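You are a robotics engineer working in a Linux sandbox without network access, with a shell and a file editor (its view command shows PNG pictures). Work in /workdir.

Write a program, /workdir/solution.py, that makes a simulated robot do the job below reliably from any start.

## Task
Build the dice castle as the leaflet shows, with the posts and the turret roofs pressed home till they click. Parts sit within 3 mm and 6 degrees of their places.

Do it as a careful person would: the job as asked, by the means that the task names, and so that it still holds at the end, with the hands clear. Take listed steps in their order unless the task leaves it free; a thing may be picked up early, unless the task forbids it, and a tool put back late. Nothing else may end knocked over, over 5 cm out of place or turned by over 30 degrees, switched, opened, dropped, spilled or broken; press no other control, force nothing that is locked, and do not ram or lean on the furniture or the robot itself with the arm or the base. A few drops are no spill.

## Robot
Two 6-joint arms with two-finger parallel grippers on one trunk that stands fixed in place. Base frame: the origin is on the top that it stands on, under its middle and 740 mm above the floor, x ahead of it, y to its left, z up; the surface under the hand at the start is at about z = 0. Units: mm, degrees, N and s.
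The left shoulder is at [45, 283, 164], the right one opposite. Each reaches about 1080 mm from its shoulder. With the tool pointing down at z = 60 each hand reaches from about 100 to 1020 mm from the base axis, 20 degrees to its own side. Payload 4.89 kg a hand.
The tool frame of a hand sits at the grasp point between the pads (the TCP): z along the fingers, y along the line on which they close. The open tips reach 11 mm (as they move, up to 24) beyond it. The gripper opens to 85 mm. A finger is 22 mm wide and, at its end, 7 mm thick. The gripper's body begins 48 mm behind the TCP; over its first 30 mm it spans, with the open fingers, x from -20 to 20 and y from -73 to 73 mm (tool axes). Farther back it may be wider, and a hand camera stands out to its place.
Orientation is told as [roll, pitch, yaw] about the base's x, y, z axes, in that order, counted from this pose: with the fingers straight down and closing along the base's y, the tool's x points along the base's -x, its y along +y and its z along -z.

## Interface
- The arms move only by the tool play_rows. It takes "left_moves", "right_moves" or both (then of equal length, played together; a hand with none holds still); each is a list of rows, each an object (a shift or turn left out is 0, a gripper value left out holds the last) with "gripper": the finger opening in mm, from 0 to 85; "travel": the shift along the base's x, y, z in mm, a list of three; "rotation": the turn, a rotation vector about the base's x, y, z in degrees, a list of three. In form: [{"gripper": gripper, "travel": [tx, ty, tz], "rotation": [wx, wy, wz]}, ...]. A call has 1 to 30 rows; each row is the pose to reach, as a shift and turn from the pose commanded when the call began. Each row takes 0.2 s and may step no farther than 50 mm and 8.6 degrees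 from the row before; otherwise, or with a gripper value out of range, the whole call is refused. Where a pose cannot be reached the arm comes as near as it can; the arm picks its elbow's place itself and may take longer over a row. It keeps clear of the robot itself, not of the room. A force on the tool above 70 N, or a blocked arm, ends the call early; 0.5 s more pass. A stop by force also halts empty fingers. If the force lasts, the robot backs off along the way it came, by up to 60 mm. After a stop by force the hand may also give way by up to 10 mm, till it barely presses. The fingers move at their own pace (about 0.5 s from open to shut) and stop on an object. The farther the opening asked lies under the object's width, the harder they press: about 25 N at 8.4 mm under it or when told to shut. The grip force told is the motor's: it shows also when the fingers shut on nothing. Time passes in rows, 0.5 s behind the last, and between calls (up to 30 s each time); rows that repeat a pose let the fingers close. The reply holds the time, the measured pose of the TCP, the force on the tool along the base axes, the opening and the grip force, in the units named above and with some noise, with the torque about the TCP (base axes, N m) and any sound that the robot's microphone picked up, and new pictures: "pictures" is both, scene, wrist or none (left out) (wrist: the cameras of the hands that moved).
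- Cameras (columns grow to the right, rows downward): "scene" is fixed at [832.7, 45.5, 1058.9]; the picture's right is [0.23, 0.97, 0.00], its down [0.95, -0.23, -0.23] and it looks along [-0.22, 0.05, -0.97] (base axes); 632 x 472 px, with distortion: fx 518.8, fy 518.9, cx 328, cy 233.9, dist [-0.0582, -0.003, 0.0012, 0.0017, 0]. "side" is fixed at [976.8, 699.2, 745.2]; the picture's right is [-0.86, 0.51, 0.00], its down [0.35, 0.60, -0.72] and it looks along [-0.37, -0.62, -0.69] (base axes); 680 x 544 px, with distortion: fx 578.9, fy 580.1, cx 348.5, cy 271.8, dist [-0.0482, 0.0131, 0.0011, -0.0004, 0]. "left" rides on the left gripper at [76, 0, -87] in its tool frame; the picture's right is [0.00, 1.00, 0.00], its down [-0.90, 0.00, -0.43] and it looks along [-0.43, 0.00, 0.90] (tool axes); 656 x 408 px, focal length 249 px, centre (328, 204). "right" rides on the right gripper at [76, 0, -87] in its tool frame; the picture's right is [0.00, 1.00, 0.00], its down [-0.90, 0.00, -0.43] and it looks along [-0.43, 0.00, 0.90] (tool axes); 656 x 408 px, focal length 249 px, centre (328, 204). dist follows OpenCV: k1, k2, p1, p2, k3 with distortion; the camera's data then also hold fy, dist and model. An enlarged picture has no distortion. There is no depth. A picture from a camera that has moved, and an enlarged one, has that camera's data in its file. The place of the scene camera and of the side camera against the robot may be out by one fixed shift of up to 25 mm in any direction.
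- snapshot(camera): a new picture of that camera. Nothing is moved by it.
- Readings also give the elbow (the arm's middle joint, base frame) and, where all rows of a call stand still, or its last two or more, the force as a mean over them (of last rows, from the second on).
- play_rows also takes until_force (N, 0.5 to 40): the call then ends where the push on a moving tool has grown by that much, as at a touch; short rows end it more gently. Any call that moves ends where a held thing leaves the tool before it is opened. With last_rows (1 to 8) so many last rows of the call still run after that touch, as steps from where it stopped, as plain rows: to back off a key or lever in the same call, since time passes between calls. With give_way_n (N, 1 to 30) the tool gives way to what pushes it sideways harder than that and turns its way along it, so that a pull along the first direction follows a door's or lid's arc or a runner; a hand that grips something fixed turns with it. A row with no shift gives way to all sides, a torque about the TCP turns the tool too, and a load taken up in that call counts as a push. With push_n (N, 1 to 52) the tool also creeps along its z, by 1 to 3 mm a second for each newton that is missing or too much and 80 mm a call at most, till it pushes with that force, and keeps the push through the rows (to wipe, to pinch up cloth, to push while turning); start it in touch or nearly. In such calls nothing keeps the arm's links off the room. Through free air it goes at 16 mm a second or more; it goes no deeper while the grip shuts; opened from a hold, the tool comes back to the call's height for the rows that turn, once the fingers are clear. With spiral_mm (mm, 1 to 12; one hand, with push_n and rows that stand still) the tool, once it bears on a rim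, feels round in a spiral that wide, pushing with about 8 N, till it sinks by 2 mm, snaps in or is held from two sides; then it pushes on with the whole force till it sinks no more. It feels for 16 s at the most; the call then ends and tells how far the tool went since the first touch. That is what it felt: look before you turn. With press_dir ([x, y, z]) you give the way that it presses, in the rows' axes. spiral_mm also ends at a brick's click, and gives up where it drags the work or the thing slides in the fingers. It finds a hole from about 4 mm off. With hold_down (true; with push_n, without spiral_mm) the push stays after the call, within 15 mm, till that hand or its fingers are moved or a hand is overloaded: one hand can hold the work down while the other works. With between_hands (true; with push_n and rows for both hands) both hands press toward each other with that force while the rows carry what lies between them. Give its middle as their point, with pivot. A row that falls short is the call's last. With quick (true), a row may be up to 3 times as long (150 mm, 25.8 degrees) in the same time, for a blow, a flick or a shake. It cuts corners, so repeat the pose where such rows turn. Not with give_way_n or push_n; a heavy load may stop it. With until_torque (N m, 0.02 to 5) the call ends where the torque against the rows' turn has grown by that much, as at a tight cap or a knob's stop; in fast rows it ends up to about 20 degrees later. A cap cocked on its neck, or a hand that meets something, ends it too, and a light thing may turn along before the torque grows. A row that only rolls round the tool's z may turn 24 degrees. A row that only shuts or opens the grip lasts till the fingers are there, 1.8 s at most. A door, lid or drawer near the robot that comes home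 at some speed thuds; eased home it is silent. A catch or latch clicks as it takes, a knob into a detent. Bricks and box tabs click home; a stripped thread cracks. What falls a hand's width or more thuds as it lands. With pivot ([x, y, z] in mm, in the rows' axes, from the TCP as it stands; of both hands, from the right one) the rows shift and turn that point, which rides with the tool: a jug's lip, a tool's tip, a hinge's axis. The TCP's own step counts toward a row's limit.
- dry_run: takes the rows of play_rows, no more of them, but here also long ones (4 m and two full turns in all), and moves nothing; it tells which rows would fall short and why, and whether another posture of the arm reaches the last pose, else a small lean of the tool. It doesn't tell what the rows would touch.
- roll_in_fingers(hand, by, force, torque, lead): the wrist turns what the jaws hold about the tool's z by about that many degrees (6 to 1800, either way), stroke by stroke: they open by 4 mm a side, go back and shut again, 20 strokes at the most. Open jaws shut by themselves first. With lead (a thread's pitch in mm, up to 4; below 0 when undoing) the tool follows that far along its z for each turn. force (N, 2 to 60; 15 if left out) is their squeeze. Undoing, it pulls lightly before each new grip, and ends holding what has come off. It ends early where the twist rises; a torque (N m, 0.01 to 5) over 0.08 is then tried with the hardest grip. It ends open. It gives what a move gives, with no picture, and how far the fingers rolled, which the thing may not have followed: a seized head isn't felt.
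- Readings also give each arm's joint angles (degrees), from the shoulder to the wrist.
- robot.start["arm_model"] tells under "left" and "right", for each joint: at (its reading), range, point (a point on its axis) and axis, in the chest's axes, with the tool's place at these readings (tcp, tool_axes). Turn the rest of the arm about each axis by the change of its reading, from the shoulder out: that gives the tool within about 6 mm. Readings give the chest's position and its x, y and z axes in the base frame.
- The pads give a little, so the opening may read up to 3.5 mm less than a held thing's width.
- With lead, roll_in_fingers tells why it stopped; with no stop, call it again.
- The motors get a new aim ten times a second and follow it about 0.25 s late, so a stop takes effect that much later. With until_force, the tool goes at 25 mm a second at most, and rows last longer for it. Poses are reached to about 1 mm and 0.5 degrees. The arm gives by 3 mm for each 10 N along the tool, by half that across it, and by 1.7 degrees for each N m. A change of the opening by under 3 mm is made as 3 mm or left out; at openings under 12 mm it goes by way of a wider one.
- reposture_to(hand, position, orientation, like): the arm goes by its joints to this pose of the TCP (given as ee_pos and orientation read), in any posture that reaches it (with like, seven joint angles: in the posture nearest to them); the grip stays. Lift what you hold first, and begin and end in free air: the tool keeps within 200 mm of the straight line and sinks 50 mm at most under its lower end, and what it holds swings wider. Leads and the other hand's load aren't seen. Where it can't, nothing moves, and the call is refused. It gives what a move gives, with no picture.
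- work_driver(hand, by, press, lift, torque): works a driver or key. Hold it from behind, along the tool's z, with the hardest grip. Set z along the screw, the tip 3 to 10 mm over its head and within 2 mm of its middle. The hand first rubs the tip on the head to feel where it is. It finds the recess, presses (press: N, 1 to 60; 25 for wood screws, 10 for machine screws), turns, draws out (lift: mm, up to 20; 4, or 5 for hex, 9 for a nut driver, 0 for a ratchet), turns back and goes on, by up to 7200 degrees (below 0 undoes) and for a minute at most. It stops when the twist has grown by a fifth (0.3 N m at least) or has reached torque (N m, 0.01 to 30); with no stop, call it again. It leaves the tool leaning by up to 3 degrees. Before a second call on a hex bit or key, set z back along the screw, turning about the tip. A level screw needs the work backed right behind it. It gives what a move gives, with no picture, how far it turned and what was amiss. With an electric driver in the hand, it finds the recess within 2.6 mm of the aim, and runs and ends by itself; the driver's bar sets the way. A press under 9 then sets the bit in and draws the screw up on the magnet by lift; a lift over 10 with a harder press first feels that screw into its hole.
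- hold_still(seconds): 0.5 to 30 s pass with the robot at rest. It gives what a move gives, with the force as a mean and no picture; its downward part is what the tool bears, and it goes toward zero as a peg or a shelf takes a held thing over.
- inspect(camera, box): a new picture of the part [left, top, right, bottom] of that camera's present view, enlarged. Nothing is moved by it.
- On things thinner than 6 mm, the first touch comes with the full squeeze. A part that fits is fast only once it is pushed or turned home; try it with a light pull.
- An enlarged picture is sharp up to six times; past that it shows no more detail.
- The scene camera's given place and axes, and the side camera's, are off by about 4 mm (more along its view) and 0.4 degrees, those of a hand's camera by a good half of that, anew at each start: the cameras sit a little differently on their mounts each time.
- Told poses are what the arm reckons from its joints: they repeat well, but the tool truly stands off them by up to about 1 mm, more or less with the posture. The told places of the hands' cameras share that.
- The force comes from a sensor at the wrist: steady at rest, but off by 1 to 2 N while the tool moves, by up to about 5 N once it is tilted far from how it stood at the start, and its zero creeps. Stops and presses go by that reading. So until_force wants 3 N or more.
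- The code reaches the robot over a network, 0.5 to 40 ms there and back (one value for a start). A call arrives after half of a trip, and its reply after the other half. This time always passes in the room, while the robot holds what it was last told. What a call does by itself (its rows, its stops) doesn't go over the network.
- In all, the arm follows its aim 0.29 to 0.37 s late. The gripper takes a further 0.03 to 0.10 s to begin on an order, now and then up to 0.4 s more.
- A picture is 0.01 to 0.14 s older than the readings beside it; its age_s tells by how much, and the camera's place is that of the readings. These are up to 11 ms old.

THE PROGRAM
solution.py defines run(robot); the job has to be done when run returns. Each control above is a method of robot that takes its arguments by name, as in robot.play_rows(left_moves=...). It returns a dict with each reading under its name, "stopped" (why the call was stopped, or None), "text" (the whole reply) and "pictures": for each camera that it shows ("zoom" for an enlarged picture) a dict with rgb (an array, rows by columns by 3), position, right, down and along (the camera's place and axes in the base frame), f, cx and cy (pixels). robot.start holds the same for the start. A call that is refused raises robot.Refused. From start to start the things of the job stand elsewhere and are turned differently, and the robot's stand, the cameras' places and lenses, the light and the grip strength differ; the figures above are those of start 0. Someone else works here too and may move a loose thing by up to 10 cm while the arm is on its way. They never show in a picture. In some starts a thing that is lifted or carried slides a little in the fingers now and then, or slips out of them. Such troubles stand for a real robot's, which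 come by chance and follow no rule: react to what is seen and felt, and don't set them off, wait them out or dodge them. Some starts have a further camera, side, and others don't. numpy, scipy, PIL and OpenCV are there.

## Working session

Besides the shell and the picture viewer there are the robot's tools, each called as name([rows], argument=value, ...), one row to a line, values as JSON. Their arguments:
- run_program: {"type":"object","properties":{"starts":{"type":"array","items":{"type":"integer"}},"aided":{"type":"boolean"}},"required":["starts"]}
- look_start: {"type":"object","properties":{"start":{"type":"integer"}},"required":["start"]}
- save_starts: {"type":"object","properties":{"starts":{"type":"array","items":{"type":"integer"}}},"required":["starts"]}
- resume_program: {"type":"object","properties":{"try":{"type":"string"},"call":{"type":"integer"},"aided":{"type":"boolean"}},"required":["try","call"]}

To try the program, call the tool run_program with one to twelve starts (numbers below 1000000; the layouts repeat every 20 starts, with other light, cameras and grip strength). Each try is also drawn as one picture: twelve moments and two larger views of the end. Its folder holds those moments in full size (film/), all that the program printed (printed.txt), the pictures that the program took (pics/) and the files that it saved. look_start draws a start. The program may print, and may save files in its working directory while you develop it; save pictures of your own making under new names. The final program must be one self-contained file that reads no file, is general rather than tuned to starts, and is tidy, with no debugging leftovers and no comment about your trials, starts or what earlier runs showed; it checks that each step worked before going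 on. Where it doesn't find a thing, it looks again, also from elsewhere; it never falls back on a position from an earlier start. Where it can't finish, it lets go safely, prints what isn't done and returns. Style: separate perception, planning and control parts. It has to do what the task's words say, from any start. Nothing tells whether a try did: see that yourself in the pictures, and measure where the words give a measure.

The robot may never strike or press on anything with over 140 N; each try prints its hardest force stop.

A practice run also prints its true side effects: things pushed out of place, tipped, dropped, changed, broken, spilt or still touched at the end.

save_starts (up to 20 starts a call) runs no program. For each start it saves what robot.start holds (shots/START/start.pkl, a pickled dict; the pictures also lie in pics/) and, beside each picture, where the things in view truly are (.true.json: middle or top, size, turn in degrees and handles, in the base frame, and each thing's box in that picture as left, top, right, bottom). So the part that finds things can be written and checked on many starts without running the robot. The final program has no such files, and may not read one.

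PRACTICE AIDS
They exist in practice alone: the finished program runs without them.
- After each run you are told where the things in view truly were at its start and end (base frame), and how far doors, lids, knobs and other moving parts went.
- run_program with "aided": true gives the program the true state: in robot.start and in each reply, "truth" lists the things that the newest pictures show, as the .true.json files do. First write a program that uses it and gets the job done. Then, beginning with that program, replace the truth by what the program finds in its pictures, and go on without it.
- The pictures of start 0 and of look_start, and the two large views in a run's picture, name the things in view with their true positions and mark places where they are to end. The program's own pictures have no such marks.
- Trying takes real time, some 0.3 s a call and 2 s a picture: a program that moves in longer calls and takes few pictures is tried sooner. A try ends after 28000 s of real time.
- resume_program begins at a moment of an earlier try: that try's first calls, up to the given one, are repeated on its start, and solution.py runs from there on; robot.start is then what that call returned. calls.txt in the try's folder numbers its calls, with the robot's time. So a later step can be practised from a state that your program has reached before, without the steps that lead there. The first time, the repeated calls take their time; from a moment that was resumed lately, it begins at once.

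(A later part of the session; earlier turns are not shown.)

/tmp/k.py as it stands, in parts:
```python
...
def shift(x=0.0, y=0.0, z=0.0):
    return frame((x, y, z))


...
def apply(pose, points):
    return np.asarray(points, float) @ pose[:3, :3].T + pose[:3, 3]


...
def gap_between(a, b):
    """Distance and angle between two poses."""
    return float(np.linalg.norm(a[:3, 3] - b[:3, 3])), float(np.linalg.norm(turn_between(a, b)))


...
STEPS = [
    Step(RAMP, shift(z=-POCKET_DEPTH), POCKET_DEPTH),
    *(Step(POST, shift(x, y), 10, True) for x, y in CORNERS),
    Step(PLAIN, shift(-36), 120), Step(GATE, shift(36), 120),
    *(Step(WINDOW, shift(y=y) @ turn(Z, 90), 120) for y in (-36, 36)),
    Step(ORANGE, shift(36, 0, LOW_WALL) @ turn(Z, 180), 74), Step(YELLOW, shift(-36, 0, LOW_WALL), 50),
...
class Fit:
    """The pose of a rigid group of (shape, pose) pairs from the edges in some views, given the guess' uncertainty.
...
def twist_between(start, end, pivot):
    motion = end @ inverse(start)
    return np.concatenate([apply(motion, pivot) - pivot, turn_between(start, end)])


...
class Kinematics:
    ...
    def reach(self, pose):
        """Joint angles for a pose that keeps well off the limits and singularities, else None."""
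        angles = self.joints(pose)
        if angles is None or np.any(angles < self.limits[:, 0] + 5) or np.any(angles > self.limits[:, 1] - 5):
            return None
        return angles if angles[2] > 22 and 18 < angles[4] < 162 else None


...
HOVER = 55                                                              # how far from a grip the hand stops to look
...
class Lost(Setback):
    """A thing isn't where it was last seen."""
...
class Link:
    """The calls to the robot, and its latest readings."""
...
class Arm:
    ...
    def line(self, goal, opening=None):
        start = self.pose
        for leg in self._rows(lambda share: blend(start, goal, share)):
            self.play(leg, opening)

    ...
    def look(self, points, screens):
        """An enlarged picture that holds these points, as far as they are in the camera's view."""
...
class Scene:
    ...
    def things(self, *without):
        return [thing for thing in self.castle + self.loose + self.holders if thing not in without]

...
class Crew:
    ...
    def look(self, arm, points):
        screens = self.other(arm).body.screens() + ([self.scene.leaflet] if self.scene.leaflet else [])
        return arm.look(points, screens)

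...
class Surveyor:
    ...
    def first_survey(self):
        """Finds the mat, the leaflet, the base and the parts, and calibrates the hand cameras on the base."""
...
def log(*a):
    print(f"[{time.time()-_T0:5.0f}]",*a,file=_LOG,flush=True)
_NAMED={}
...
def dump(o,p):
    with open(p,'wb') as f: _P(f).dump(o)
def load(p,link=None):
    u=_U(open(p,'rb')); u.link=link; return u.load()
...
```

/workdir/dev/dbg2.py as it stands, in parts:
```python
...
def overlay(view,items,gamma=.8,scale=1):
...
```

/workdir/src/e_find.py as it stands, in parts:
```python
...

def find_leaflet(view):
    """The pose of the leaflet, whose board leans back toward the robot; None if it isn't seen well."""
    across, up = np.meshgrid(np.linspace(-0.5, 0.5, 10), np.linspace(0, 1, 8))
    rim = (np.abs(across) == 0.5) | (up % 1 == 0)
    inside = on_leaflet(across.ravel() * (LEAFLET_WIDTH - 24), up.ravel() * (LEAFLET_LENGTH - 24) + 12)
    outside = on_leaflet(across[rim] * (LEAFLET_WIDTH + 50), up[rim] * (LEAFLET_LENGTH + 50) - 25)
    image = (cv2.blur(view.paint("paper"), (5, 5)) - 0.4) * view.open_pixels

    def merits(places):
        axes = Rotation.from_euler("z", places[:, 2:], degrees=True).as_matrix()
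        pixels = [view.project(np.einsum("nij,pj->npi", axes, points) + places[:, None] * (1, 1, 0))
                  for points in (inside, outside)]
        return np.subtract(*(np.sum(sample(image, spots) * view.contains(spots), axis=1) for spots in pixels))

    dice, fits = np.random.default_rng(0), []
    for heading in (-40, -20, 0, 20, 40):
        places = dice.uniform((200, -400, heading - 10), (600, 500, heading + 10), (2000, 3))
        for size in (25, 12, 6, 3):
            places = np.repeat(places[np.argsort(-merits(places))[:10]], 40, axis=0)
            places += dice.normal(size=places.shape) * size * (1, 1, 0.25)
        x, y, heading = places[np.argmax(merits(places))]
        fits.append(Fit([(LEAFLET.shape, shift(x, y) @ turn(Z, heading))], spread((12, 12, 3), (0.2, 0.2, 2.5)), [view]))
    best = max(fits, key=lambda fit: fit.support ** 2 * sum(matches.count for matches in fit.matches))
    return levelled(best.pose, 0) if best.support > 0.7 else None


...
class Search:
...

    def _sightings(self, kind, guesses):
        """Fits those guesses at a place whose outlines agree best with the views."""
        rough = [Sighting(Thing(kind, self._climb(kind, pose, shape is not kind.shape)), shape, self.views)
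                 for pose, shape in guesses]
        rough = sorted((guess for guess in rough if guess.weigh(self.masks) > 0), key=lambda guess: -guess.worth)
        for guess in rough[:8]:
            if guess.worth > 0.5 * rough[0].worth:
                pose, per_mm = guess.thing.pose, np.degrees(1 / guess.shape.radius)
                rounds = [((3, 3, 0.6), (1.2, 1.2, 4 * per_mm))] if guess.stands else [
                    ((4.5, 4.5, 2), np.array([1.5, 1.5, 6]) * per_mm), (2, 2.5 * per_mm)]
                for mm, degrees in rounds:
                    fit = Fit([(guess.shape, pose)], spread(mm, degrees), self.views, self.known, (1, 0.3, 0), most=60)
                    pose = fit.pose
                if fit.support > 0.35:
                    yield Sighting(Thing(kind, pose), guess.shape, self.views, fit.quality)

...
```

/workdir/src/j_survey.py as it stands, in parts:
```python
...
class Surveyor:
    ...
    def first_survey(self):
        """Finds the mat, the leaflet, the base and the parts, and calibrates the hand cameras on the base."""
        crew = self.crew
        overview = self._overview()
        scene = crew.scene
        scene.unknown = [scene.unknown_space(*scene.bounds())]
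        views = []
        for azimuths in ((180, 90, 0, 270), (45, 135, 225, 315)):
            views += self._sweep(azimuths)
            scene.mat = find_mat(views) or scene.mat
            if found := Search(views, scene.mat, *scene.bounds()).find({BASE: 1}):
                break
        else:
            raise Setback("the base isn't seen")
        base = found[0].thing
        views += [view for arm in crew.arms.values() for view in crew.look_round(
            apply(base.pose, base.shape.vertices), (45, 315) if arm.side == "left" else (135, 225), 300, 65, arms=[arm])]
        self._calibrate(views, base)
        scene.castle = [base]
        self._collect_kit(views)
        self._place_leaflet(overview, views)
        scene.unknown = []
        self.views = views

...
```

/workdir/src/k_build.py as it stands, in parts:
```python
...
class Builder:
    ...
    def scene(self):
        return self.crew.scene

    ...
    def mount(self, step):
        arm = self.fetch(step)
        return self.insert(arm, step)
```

```bash
cd /workdir; cat src/k_build.py dev/hooks.py dev/r1.py dev/mk.sh dev/build.sh dev/dbg2.py; cat /tmp/p1.py
```

```text
# ======================================================================================
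# The job: fetching each part and fitting it
# ======================================================================================

LIFT, STANDOFF = 25, 3      # how far a part is drawn straight up when taken, and held over its seat's entry for aiming


class Builder:
    def __init__(self, robot):
        self.crew = Crew(Link(robot))
        self.surveyor = Surveyor(self.crew)

    @property
    def scene(self):
        return self.crew.scene

    def plan(self, thing, step):
        """The best way to get a thing to a step's seat: in one hand, from hand to hand, or by a stopover."""
        scene, kind = self.scene, thing.kind
        room, bodies = scene.room(without=[thing]), {side: arm.body.holding(85) for side, arm in self.crew.arms.items()}
        swivels = (0, 25, -25, 45, -45) if thing.stands and kind is BANNER else (0,) if thing.stands else (0, 15, -15)
        source = Meetings(room, bodies, kind, thing.pose, LIFT, swivels)
        target = Meetings(room, bodies, kind, scene.seat(step), step.travel + LIFT, preferred=thing.pose)
        cost = lambda plan: plan.cost if plan else np.inf
        best = plan_carry(source, target)
        if cost(best) > 7:
            best = min(best, plan_handover(source, target), key=cost)
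        if cost(best) > 9 and not thing.stands:
            best = min(best, plan_regrip(source, target, cost(best)), key=cost)
        return best

    def grasp(self, arm, reach, thing, uncertainty):
        """Looks at a thing from just before it, then moves in and shuts the fingers on it."""
        crew, hold, pose = self.crew, reach.hold, reach.pose
        for _ in range(3):
            view = crew.look(arm, apply(pose, thing.shape.vertices * 1.15))
            fit = Fit([(thing.shape, pose)], uncertainty, [view], self.scene.things(thing))
            if fit.support < 0.4:
                raise Lost(thing)
            moved, pose = gap_between(pose @ hold.tool, fit.pose @ hold.tool)[0], fit.pose
            if moved < 5:
                break
            arm.line(pose @ hold.tool @ shift(z=-HOVER))
        tool = pose @ hold.tool
        arm.line(tool @ shift(z=-HOVER + 12))
        arm.feel(tool, 6)
        if gap_between(arm.pose, tool)[0] > 3:
            arm.line(tool @ shift(z=-HOVER))
            raise Lost(thing)
        arm.settle(tool, within=0.6)
        if not -4 < arm.grip(0) - hold.width < 2.5:
            arm.grip(hold.opening)
            arm.line(tool @ shift(z=-HOVER))
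            raise Lost(thing)
        arm.load = Thing(thing.kind, inverse(hold.tool))

    def take(self, reach, thing):
        arm, tool = self.crew.arms[reach.side], reach.pose @ reach.hold.tool
        self.crew.travel(arm, tool @ shift(z=-HOVER), reach.hold.opening, [tool, shift(z=LIFT) @ tool])
        per_mm = np.degrees(1 / thing.shape.radius)
        self.grasp(arm, reach, thing, spread((2.5, 2.5, 0.8), np.array([0.7, 0.7, 1.5]) * per_mm))
        self.scene.loose.remove(thing)
        arm.line(shift(z=LIFT) @ arm.pose)
        return arm

    def hand_over(self, giver, plan):
        taker, tool = self.crew.other(giver), plan.receive.pose @ plan.receive.hold.tool
        self.crew.travel(giver, plan.give.pose @ plan.give.hold.tool)
        self.crew.travel(taker, tool @ shift(z=-HOVER), plan.receive.hold.opening, alone=True)
        self.grasp(taker, plan.receive, Thing(giver.load.kind, plan.receive.pose), spread(2, 3))
        giver.load = None
        giver.grip(plan.give.hold.opening)
        giver.line(giver.pose @ shift(z=-HOVER))
        return taker

    def fetch(self, step):
        """Gets a part for a step into a hand that can fit it; returns that arm."""
        plans = {thing: self.plan(thing, step) for thing in self.scene.loose if thing.kind is step.kind}
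        thing = min(plans, key=lambda thing: plans[thing].cost if plans[thing] else np.inf)
        if not thing.stands:
            thing = self.surveyor.examine(thing)
        plan = self.plan(thing, step)
        arm = self.take(plan.take, thing)
        if plan.give:
            arm = self.hand_over(arm, plan)
        arm.load.pose = arm.load.pose @ inverse(plan.leave.pose) @ self.scene.seat(step)
        return arm

    def tool_for(self, arm, step, height):
        return shift(z=height) @ self.scene.seat(step) @ inverse(arm.load.pose)

    def bring_watcher(self, arm, step):
        """Brings the other hand's camera to see the entry from the side that the arm's own camera judges worst."""
        skin = apply(shift(z=step.travel + STANDOFF) @ self.scene.seat(step), step.kind.shape.skin)
        points = skin[skin[:, 2] < skin[:, 2].min() + 40]
        sight = (self.tool_for(arm, step, step.travel) @ arm.mount)[:3, 3] - points.mean(axis=0)
        azimuth = np.degrees(np.arctan2(sight[1], sight[0]))
        directions = [bearing(azimuth + side * aside, elevation)
                      for aside, elevation in ((90, 32), (70, 32), (110, 32), (90, 45), (90, 20), (60, 45), (120, 45),
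                                               (45, 30), (135, 30)) for side in (1, -1)]
        beside = [arm.body.at(self.tool_for(arm, step, height)) for height in (step.travel, step.travel + LIFT, 0)]
        beside += [arm.body.holding(arm.body.opening + 18).at(self.tool_for(arm, step, 0) @ shift(z=-HOVER))]
        watcher = self.crew.other(arm)
        found = self.crew.aim(watcher, points[::len(points) // 60 + 1], directions, (210, 260), list(filter(None, beside)))
        return [watcher] if found else []

    def castle_views(self, arms, step, part):
        """Views of a part at its seat or over it, each set right against the castle."""
        scene = self.scene
        entry = apply(shift(z=step.travel) @ scene.seat(step), step.kind.shape.vertices)
        entry = np.array([*entry.mean(axis=0)[:2], entry[:, 2].min()])
        around = entry + np.array(list(itertools.product((-42, 42), (-42, 42), (-22, 0))))
        points = np.vstack([apply(part.pose, part.shape.vertices), around])
        views = [self.crew.look(arm, points) for arm in arms]
        others = scene.loose + scene.holders + [part]
        fit = Fit(scene.castle, spread((3, 3, 1), (0.2, 0.2, 1)), views, others, most=150, pivot=entry)
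        if fit.support < 0.35:
            raise Lost(scene.castle[0])
        for view in views:
            view.camera = inverse(fit.motion) @ view.camera
            own = Fit(scene.castle, spread(1, 0.25), [view], others, (0.6, 0.2, 0), pivot=entry)
            view.camera = inverse(own.motion) @ view.camera
        return views, fit.motion

    def line_up(self, arm, watchers, step, height, within):
        """Sees how the held part stands to its seat, and brings it to a height over that."""
        for _ in range(3):
            part = Thing(step.kind, arm.pose @ arm.load.pose)
            views, _ = self.castle_views([arm] + watchers, step, part)
            fit = Fit([part], spread((2.5, 1.5, 2.5), (1.2, 3, 1.2), arm.pose), views, self.scene.things(),
                      pivot=arm.pose[:3, 3])
            if fit.support < 0.35:
                raise Setback(f"the {step.kind.name} isn't seen in the fingers")
            arm.load.pose = inverse(arm.pose) @ fit.pose
            change = np.linalg.norm(apply(fit.pose, part.shape.vertices) - apply(part.pose, part.shape.vertices), axis=1)
            arm.settle(self.tool_for(arm, step, height), arm.load.pose[:3, 3])
            if change.max() < within:
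                break

    def height_over_seat(self, arm, step):
        return (arm.pose @ arm.load.pose)[2, 3] - self.scene.seat(step)[2, 3]

    def insert(self, arm, step):
        crew = self.crew
        crew.travel(arm, self.tool_for(arm, step, step.travel + LIFT), onward=[self.tool_for(arm, step, 0)])
        watchers = self.bring_watcher(arm, step)
        self.line_up(arm, watchers, step, step.travel + 12, 8)
        for attempt in range(3):
            arm.line(self.tool_for(arm, step, step.travel + STANDOFF))
            self.line_up(arm, watchers, step, step.travel + STANDOFF, 1.2)
            arm.feel(self.tool_for(arm, step, -4), 8)
            if self.height_over_seat(arm, step) < (step.travel - 3.5 if step.clicks else 2):
                break
        else:
            raise Setback(f"the {step.kind.name} doesn't go in")
        if step.clicks:
            arm.press(32)
            arm.press(2, rows=4)
        arm.load = None
        arm.grip(min(arm.reading("width") + 15, 85))
        arm.line(arm.pose @ shift(z=-HOVER))
        part = Thing(step.kind, self.scene.seat(step))
        views, _ = self.castle_views([arm] + watchers, step, part)
        fit = Fit([part], spread(2, 2), views, self.scene.things())
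        self.scene.castle.append(part)
        return fit

    def mount(self, step):
        arm = self.fetch(step)
        return self.insert(arm, step)

import pickle, time, sys, os, json
sys.path.insert(0,'/workdir')
_T0=time.time()
_LOG=open('log.txt','a')
def log(*a):
    print(f"[{time.time()-_T0:5.0f}]",*a,file=_LOG,flush=True)
_NAMED={}
for _n,_v in list(globals().items()):
    if isinstance(_v,Kind):
        _NAMED[_n]=_v; _NAMED[_n+'.shape']=_v.shape
        if _v.holder: _NAMED[_n+'.holder']=_v.holder; _NAMED[_n+'.standing']=_v.rests[-1][1]
_IDS={id(v):k for k,v in _NAMED.items()}
_CLASSES={n:v for n,v in list(globals().items()) if isinstance(v,type) and v.__module__==Thing.__module__}
class _P(pickle.Pickler):
    def persistent_id(self,o):
        if isinstance(o,type) and _CLASSES.get(o.__name__) is o: return 'class:'+o.__name__
        if type(o).__name__=='Link': return 'link'
        return _IDS.get(id(o))
    def reducer_override(self,o):
        if type(o) is View:
            return object.__new__,(View,),{**{k:v for k,v in o.__dict__.items() if k not in('entries','open_pixels')},'_slopes':{}}
        if type(o) is Shape:
            return object.__new__,(Shape,),{k:v for k,v in o.__dict__.items() if k not in('edges','skin')}
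        return NotImplemented
class _U(pickle.Unpickler):
    link=None
    def persistent_load(self,k):
        if k=='link': return self.link
        return _CLASSES[k[6:]] if k.startswith('class:') else _NAMED[k]
def dump(o,p):
    with open(p,'wb') as f: _P(f).dump(o)
def load(p,link=None):
    u=_U(open(p,'rb')); u.link=link; return u.load()
cv2.setNumThreads(1)

def run(robot):
    link=Link(robot); crew=Crew(link); s=Surveyor(crew)
    ocal=Surveyor._calibrate
    def cal(self,views,base):
        dump((crew,views,base),'raw.pkl'); ocal(self,views,base)
    Surveyor._calibrate=cal
    s.first_survey()
    dump((crew,s.views),'survey.pkl')
    E=[]
    for t in list(crew.scene.loose):
        if t.kind in (RAMP,RING,ROOF) or (t.kind is ORANGE and t.pose[2,2]<.9):
            n=s.examine(t); E.append((t,n,s.views))
            if n is None: crew.scene.loose.append(t)
    dump((crew,E),'examine.pkl')
    print([len(e[2]) for e in E],len(crew.scene.loose),'loose',round(link.readings['t']),'s')
cd /workdir; cat src/*.py dev/hooks.py "$@" > solution.py; python3 -m py_compile solution.py && rm -rf __pycache__
cd /workdir; (cat src/*.py; sed "s#open('log.txt','a')#sys.stdout#" dev/hooks.py; cat dev/data.py dev/dbg2.py) > /tmp/k.py
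import time,sys
sys.path.insert(0,'/workdir')
from tools_montage import montage
def rpy(r,p,y): return frame(axes=Rotation.from_euler('xyz',[r,p,y],degrees=True).as_matrix())@HAND_DOWN
def at(p,r=0,pi=0,y=0): return shift(*p)@rpy(r,pi,y)
def overlay(view,items,gamma=.8,scale=1):
    items=[tuple(i) for i in items]
    im=np.uint8(255*(view.rgb[...,::-1]/255.)**gamma).copy()
    if scale!=1: im=cv2.resize(im,None,fx=scale,fy=scale,interpolation=cv2.INTER_CUBIC)
    for k,(shape,pose) in enumerate(items):
        m=EdgeMatches(shape,pose,view,[i for j,i in enumerate(items) if j!=k],3000)
        if m.count==0: continue
        m.search(5)
        ok=np.any((np.abs(m.offsets)<1.6)&(m.strength>.1),axis=1)
        for p,o in zip(m.pixels,ok): cv2.circle(im,tuple(int(round(((v+.5)*scale-.5)*16)) for v in p),8,(0,255,0) if o else (255,0,255),-1,cv2.LINE_AA,4)
    return im
def describe(P): return f"{np.round(P[:3,3],1)} rpy{np.round(Rotation.from_matrix(P[:3,:3]).as_euler('xyz',degrees=True),1)}"
COL=dict(brown=(19,69,139),red=(0,0,255),pale=(255,255,255),orange=(0,140,255),yellow=(0,220,220),blue=(255,0,0),grey=(128,128,128),felt=(255,0,255),mat=(0,120,0),wood=(140,140,0))
def classes(v): return np.uint8(np.clip(sum(v.paint(n)[...,None]*np.float32(c) for n,c in COL.items()),0,255)*(.5+.5*v.open_pixels[...,None]))
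def survey_views(s):
    L=pickle.load(open(f'/workdir/runs/007_start{s}/log.pkl','rb'))[:-1]
    mats={h:mat_colour([l['pic'] for l in L if l['cam']==h]) for h in('left','right')}
    V=[]
    for l in L:
        h=l['cam']; T=at(l['st'][h+'_ee_pos'],*l['st'][h+'_orientation'])
        v=View(l['pic'],told(l['pic']),mats[h],[(hand_shape(85,False),T)]); v.side=h; v.tool=T; V.append(v)
    return V
NAMES={'dice ramp':'ramp','battlement ring':'ring','corner post':'post','turret roof':'roof'}
def check(things,s):
    """Only what is wrong or missing."""
    T=truth_of(s); out=[]; cnt=collections.Counter(t.kind.name for t in things); errs=[]
    for x in T:
        name=NAMES.get(x['name'],x['name']); c=[t for t in things if t.kind.name==name]
        if not c: out.append('MISSING '+name); continue
        t=min(c,key=lambda t:np.linalg.norm(x['centre']-t.centre)); e=t.centre-x['centre']; tilt=angle_between(t.pose[:3,2],Z)
        errs.append(np.linalg.norm(e))
        if np.linalg.norm(e)>3.5 or abs(tilt-x['tilt'])>6: out.append(f"{name} e{np.round(e).astype(int)} t{tilt:.0f}/{x['tilt']}")
    out+=[f'{k.name} x{cnt[k.name]}' for k,n in KIT.items() if k is not BASE and cnt[k.name]!=n]
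    print(s,len(things),'med %.1f'%np.median(errs),' | '.join(out))
class FakeRobot:
    """Kinematic stand-in: rows are reached exactly; pictures are blank."""
    class Refused(Exception): pass
    def __init__(self,s):
        self.start=pickle.load(open(f'/workdir/shots/{s}/start.pkl','rb')); self.st=dict(self.start); self.n=0; self.t=0
    def pose(self,h): return at(self.st[h+'_ee_pos'],*self.st[h+'_orientation'])
    def play_rows(self,left_moves=None,right_moves=None,**o):
        self.st=dict(self.st); self.n+=1
        for h,rows in(('left',left_moves),('right',right_moves)):
            if not rows: continue
            assert len(rows)<=30
            P0=P=self.pose(h)
            for r in rows:
                Q=turn(r['rotation'])@P0; Q[:3,3]=P0[:3,3]+r['travel']
                mm,dg=gap_between(P,Q); assert mm<=50 and dg<=8.6,(mm,dg); P=Q
                if 'gripper' in r: self.st[h+'_width']=r['gripper']
            self.t+=.5+.2*len(rows)
            self.st[h+'_ee_pos']=P[:3,3]; self.st[h+'_orientation']=Rotation.from_matrix((P@HAND_DOWN)[:3,:3]).as_euler('xyz',degrees=True)
        self.st['t']=self.t; self.st['stopped']=None
        return self.st
    def inspect(self,camera,box): return {'pictures':{'zoom':self.start['pictures'][camera]}}

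def why(M,side,hold,pose,sc):
    tool=pose@hold.tool; room=M.room; out=[]
    def culprit(body):
        c={}
        for t in sc.things()+[sc.leaflet]:
            if np.linalg.norm(t.centre-apply(pose,M.kind.shape.centre))<3: continue
            c[t.kind.name]=min(c.get(t.kind.name,9),Room(sc.mat,None,[t]).gap(body,6))
        if Room(sc.mat,None,[]).gap(body,6)<1.4: return 'table/self'
        k=min(c,key=c.get); return k
    if room.gap_of(hand_shape(hold.width),tool,2)<1.4:
        c=apply(tool,hand_shape(hold.width).vertices)
        if np.min(c[:,2]-sc.mat.height(c))<.7: return 'table'
    for n,(opening,stop) in enumerate(((hold.opening,tool),(hold.opening,tool@shift(z=-HOVER)),(hold.width,shift(z=M.rise)@tool))):
        body=M.bodies[side].holding(opening).at(stop)
        if body is None: return 'reach'
        g=room.gap(body,6)
        if g<1.4: return f'{n}{culprit(body)}{g:.0f}'
        out.append(room.brush(body))
    return f'ok b{max(out):.0f}'
def offline(f):
    s=int(f.split('start')[1]); r=FakeRobot(s%20); B=Builder(r); B.crew.scene=load(f'{f}/survey2.pkl',B.crew.link)[0].scene; return B
def advance(B,n):
    sc=B.scene
    for step in STEPS[:n]:
        c=[t for t in sc.loose if t.kind is step.kind]
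        if step.kind is not STEPS[n].kind: sc.loose.remove(c[0])
        sc.castle.append(Thing(step.kind,sc.seat(step)))
def report(B,th,n,maxlean=95):
    step=STEPS[n]; sc=B.scene
    S=B.meetings(th.kind,th.pose,LIFT,[th]); T=B.meetings(th.kind,sc.seat(step),step.travel+LIFT,[th])
    for i,h in enumerate(holds(th.kind)):
        k=np.argmin(S.costs[i]); tool=S.twins[k]@h.tool; l=angle_between(tool[:3,2],-Z)
        if l<maxlean:
            print(f"c{h.cost:.1f} w{h.width} lean{l:.0f} cam{np.round(tool[:2,0],1)}",[why(S,sd,h,S.twins[k],sc) for sd in('left','right')],[(lambda b:b and round(b.cost,1))(T.best(sd,i)) for sd in('left','right')])
import os; os.environ['OPENBLAS_NUM_THREADS']='1'
exec(open('/tmp/k.py').read())
def lean(r): return f"{r.side[0]}{angle_between((r.pose@r.hold.tool)[:3,2],-Z):.0f}"
for f in sys.argv[1:]:
    s=int(f.split('start')[1]); t=time.time()
    r=FakeRobot(s%20); B=Builder(r); crew,V=load(f'{f}/survey2.pkl',B.crew.link); B.crew.scene=sc=crew.scene; out=[]
    for step in STEPS:
        t0=time.time()
        plans={th:B.plan(th,step) for th in sc.loose if th.kind is step.kind}
        th=min(plans,key=lambda th:plans[th].cost if plans[th] else 1e9); p=plans[th]
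        (not p or p.cost>1.5) and out.append(step.kind.name[:3]+(f" {p.cost:.1f} {lean(p.take)}{'>>' if p.give else '_' if p.stops_over else '>'}{lean(p.leave)}" if p else ' NONE')+(f' ({time.time()-t0:.0f}s)' if time.time()-t0>4 else ''))
        sc.loose.remove(th); sc.castle.append(Thing(step.kind,sc.seat(step)))
    print(s,'%.0fs'%(time.time()-t),'|'.join(out),flush=True)
```

View /workdir/start0/pics/000_scene.png

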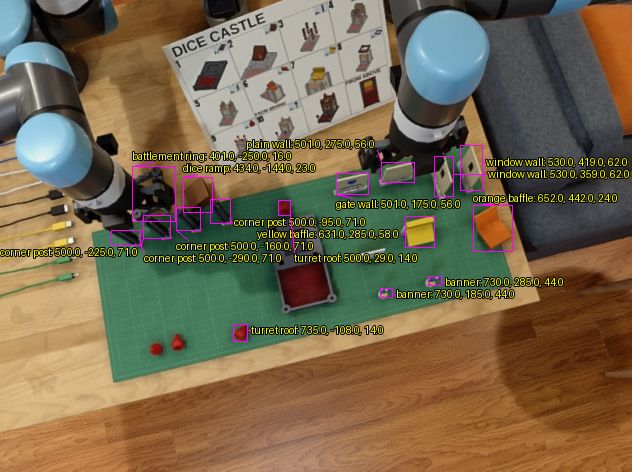

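View /workdir/start0/pics/000_side.png

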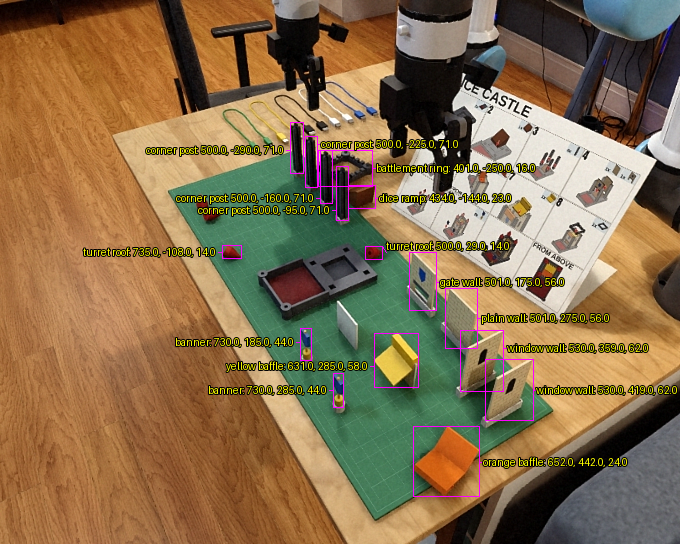

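```bash
cd /workdir; ls pics | head -80; ls runs; ls runs/009_start2; cat runs/009_start2/calls.txt | tail -5; cat tools_montage.py; cat dev/data.py
```

```text
002_start10
003_start10
004_start10
005_start10
006_start10
007_start0
007_start14
007_start18
007_start2
007_start3
007_start8
008_start0
008_start11
008_start13
008_start5
009_start16
009_start19
009_start2
009_start31
009_start4
009_start6
009_start7
009_start9
calls.txt
examine.pkl
film
film.png
log.txt
pics
printed.txt
raw.pkl
solution.py
survey.pkl
survey2.pkl
69 196.8 s play_rows
70 197.1 s inspect
71 203.6 s play_rows
72 205.3 s play_rows
73 205.5 s inspect
import sys, cv2, numpy as np
def montage(paths, out, cols=3, scale=1.0, labels=None):
    ims=[cv2.imread(p) if isinstance(p,str) else p for p in paths]
    ims=[cv2.resize(i,None,fx=scale,fy=scale,interpolation=cv2.INTER_AREA if scale<1 else cv2.INTER_CUBIC) if scale!=1 else i.copy() for i in ims]
    h=max(i.shape[0] for i in ims); w=max(i.shape[1] for i in ims)
    rows=(len(ims)+cols-1)//cols
    M=np.zeros((rows*h,cols*w,3),np.uint8)
    for k,i in enumerate(ims):
        if labels: cv2.putText(i,str(labels[k]),(5,18),0,0.6,(0,255,255),2)
        M[k//cols*h:k//cols*h+i.shape[0],k%cols*w:k%cols*w+i.shape[1]]=i
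    cv2.imwrite(out,M)
if __name__=='__main__':
    out=sys.argv[1]; cols=int(sys.argv[2]); sc=float(sys.argv[3])
    montage(sys.argv[4:],out,cols,sc,[p.split('/')[-1][:-4] for p in sys.argv[4:]])
import pickle,json,glob
def told(c): return frame(c['position'],np.column_stack([c['right'],c['down'],c['along']]))
def truth_of(s):
    T={}
    for f in glob.glob(f'/workdir/shots/{s%20}/pics/*.true.json'):
        for t in json.load(open(f))['things']: T[(t['name'],tuple(t['centre']))]=t
    return list(T.values())
def offset_of(s):
    g=[t for t in truth_of(s) if t['name']=='plain wall'][0]['centre']; return np.array([round((g[0]-501)/50)*50,round((g[1]-275)/50)*50,0.])
STARTS=[0]+list(range(2,20))
```

```bash
cd /workdir; python3 - <<'E'
import re
p='src/k_build.py'; s=open(p).read()
old=s[s.index('        crew, hold, pose = self.crew, reach.hold, reach.pose'):s.index('        arm.line(tool @ shift(z=-HOVER + 12))')]
new='''        crew, hold = self.crew, reach.hold
        tool, pose = reach.pose @ hold.tool, thing.pose
        for _ in range(3):
            view = crew.look(arm, apply(pose, thing.shape.vertices * 1.15))
            fit = Fit([(thing.shape, pose)], uncertainty, [view], self.scene.things(thing))
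            if fit.support < 0.4:
                raise Lost(thing)
            moved, pose, tool = gap_between(tool, fit.motion @ tool)[0], fit.pose, fit.motion @ tool
            if moved < 5:
                break
            arm.line(tool @ shift(z=-HOVER))
'''
s=s.replace(old,new)
open(p,'w').write(s)
E
cat > dev/trace.py <<'E'

# ---- dev tracing: logs calls, fits and truth; saves states for resume_program ----
import traceback
exec(open('/workdir/dev/dbg2.py').read().split('def survey_views')[0])
_N=[0]; _PIC=[0]; _TRUTH=[None]; _ON=[True]
NAMES={'dice ramp':'ramp','battlement ring':'ring','corner post':'post','turret roof':'roof'}
_ocall=Link.call
def _call(self,name,**a):
    _N[0]+=1
    try: r=_ocall(self,name,**a)
    except Setback as e:
        log('REFUSED',name,e); raise
    if r.get('truth'): _TRUTH[0]=r['truth']
    if name!='inspect':
        side='left' if 'left_moves' in a else 'right'
        opts={k:v for k,v in a.items() if not k.endswith('_moves')}
        extra=[l for l in r['text'].split('\n') if not l.startswith(('left_','right_','t:','chest')) and l.strip()]
        if opts or extra or 'gripper' in a.get(side+'_moves',[{}])[0]:
            log(f"  #{_N[0]} t{r.get('t')} {side[0]} {opts} pos{r.get(side+'_ee_pos')} F{r.get(side+'_wrist_force')} w{r.get(side+'_width')}",' / '.join(extra)[:260].replace('the force on the tool changed by as much as was asked','TOUCH'))
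    return r
Link.call=_call
_ofit=Fit.__init__
def _fit(self,group,unc,views,others=(),*a,**k):
    _ofit(self,group,unc,views,others,*a,**k)
    who=sys._getframe(1).f_code.co_name
    if who in('_sightings','find_leaflet','calibrate','_place_leaflet') or not _ON[0]: return
    g=[tuple(m) for m in group]; shape=g[0][0]
    name=next((v.name for v in _NAMED.values() if isinstance(v,Kind) and (v.shape is shape or v.rests[-1][1] is shape)),'?')
    c=apply(self.pose,shape.centre); tw=twist_between(g[0][1],self.pose,apply(g[0][1],shape.centre))
    if name=='base' and len(views)==1 and unc[0,0]<1.5: 
        log(f"    own sup{self.support:.2f} d{np.round(tw,1)}"); return
    _PIC[0]+=1
    sd=np.sqrt(np.diag(self.covariance))
    log(f"   fit{_PIC[0]} {who} {name} v{len(views)} sup{self.support:.2f} d{np.round(tw,1)} sd{np.round(sd,1)}")
    if len(views)<=3:
        moved=[(s,self.motion@p) for s,p in g]
        ims=[overlay(v,moved+[tuple(o) for o in others if np.linalg.norm(apply(tuple(o)[1],tuple(o)[0].centre)-c)<130]) for v in views]
        cv2.imwrite(f'fit{_PIC[0]:03d}.jpg',np.hstack(ims),[1,80])
Fit.__init__=_fit
def save_state(B,label):
    dump((B,_N[0]),f'state_{label}.pkl'); log(f'STATE {label} call {_N[0]} t {B.crew.link.readings["t"]}')
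def builder_for(robot):
    if robot.start['t']>0:
        B,n=load(open('/workdir/dev/resume.txt').read().strip(),Link(robot)); _N[0]=n; return B,True
    return Builder(robot),False
def truth_near(thing):
    c=[t for t in _TRUTH[0] or [] if NAMES.get(t['name'],t['name'])==thing.kind.name]
    if not c: return None
    t=min(c,key=lambda t:np.linalg.norm(t['centre']-thing.centre))
    return f"truth-model {np.round(t['centre']-thing.centre,1)} tilt {t.get('tilt')} turn {t.get('turn')}"
np.set_printoptions(suppress=True,linewidth=200)
E
cat > dev/r2.py <<'E'

def run(robot):
    B,resumed=builder_for(robot)
    if not resumed:
        B.surveyor.first_survey(); del B.surveyor.views
        save_state(B,0)
    for n,step in enumerate(STEPS):
        if n<len(B.scene.castle)-1: continue
        if n>=int(open('/workdir/dev/upto.txt').read()): break
        log('STEP',n,step.kind.name)
        try:
            B.mount(step)
        except Exception:
            log(traceback.format_exc()); print('failed at',n); return
        log('  ',truth_near(B.scene.castle[-1]))
        B.surveyor.views=None
        save_state(B,n+1)
    print('done')
E
echo 18 > dev/upto.txt; sh dev/mk.sh dev/trace.py dev/r2.py
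```

```text
(no output)
```

run_program(starts=[5,7], aided=true)

```text
start 5: the program ran to its end; ended at 777 s after 455 calls; force stops 0; side effects: tower roof3 is still touched; picture: runs/010_start5/film.png
truly, at the start (base frame, mm): dice ramp middle [615.0, -265.0, 26.0], turned 90.0 degrees; battlement ring middle [591.0, -165.0, 19.0], turned 17.0 degrees; gate wall middle [501.0, 175.0, 56.0], turned 90.0 degrees; plain wall middle [501.0, 275.0, 56.0], turned 90.0 degrees; window wall middle [530.0, 359.0, 62.0], turned -180.0 degrees; window wall middle [530.0, 419.0, 62.0], turned -180.0 degrees; orange baffle middle [634.0, 175.0, 46.0], turned 90.0 degrees; yellow baffle middle [631.0, 285.0, 58.0], turned 90.0 degrees; banner middle [730.0, 185.0, 44.0], turned 90.0 degrees; banner middle [730.0, 285.0, 44.0], turned 90.0 degrees; corner post middle [500.0, -95.0, 71.0], turned 90.0 degrees; corner post middle [500.0, -160.0, 71.0], turned 90.0 degrees; corner post middle [500.0, -225.0, 71.0], turned 90.0 degrees; corner post middle [500.0, -290.0, 71.0], turned 90.0 degrees; turret roof middle [708.0, -66.0, 14.0], turned -6.0 degrees; turret roof middle [410.0, -171.0, 8.0], turned -36.0 degrees
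truly, at the end (base frame, mm): dice ramp middle [582.0, 36.0, 29.0], turned 90.0 degrees; battlement ring middle [581.0, 35.0, 145.0], turned 0.0 degrees; gate wall middle [618.0, 35.0, 70.0], turned 90.0 degrees; plain wall middle [546.0, 36.0, 70.0], turned 90.0 degrees; window wall middle [582.0, 71.0, 76.0], turned 179.0 degrees; window wall middle [582.0, -1.0, 76.0], turned -180.0 degrees; orange baffle middle [601.0, 35.0, 98.0], turned 90.0 degrees; yellow baffle middle [563.0, 35.0, 109.0], turned 90.0 degrees; banner middle [729.0, 185.0, 44.0], turned 90.0 degrees; banner middle [729.0, 285.0, 44.0], turned 90.0 degrees; corner post middle [546.0, -1.0, 75.0], turned 88.0 degrees; corner post middle [546.0, 71.0, 75.0], turned 90.0 degrees; corner post middle [618.0, 71.0, 75.0], turned 90.0 degrees; corner post middle [618.0, -1.0, 75.0], turned 91.0 degrees; turret roof middle [708.0, -66.0, 14.0], turned -6.0 degrees; turret roof middle [410.0, -171.0, 8.0], turned -36.0 degrees
failed at 12

start 7: the program ran to its end; ended at 170 s after 78 calls; force stops 0; side effects: none; picture: runs/010_start7/film.png
truly, at the start (base frame, mm): dice ramp middle [615.0, -215.0, 26.0], turned 90.0 degrees; battlement ring middle [592.0, -81.0, 19.0], turned -152.0 degrees; gate wall middle [501.0, 225.0, 56.0], turned 90.0 degrees; plain wall middle [501.0, 325.0, 56.0], turned 90.0 degrees; window wall middle [530.0, 409.0, 62.0], turned -180.0 degrees; window wall middle [530.0, 469.0, 62.0], turned -180.0 degrees; orange baffle middle [701.0, 409.0, 24.0], turned -25.0 degrees; yellow baffle middle [631.0, 335.0, 58.0], turned 90.0 degrees; banner middle [730.0, 235.0, 44.0], turned 90.0 degrees; banner middle [730.0, 335.0, 44.0],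 turned 90.0 degrees; corner post middle [500.0, -45.0, 71.0], turned 90.0 degrees; corner post middle [500.0, -110.0, 71.0], turned 90.0 degrees; corner post middle [500.0, -175.0, 71.0], turned 90.0 degrees; corner post middle [500.0, -240.0, 71.0], turned 90.0 degrees; turret roof middle [683.0, -196.0, 14.0], turned 2.0 degrees; turret roof middle [738.0, -180.0, 14.0], turned 69.0 degrees
truly, at the end (base frame, mm): dice ramp middle [583.0, 85.0, 29.0], turned 90.0 degrees; battlement ring middle [592.0, -81.0, 19.0], turned -152.0 degrees; gate wall middle [501.0, 225.0, 56.0], turned 90.0 degrees; plain wall middle [501.0, 325.0, 56.0], turned 90.0 degrees; window wall middle [530.0, 409.0, 62.0], turned -180.0 degrees; window wall middle [530.0, 469.0, 62.0], turned -180.0 degrees; orange baffle middle [701.0, 409.0, 24.0], turned -25.0 degrees; yellow baffle middle [631.0, 335.0, 58.0], turned 90.0 degrees; banner middle [730.0, 235.0, 44.0], turned 90.0 degrees; banner middle [730.0, 335.0, 44.0], turned 90.0 degrees; corner post middle [500.0, -45.0, 71.0], turned 90.0 degrees; corner post middle [459.0, -76.0, 52.0], turned 72.0 degrees; corner post middle [500.0, -175.0, 71.0], turned 90.0 degrees; corner post middle [500.0, -240.0, 71.0], turned 90.0 degrees; turret roof middle [683.0, -196.0, 14.0], turned 2.0 degrees; turret roof middle [738.0, -180.0, 14.0], turned 69.0 degrees
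failed at 1
```

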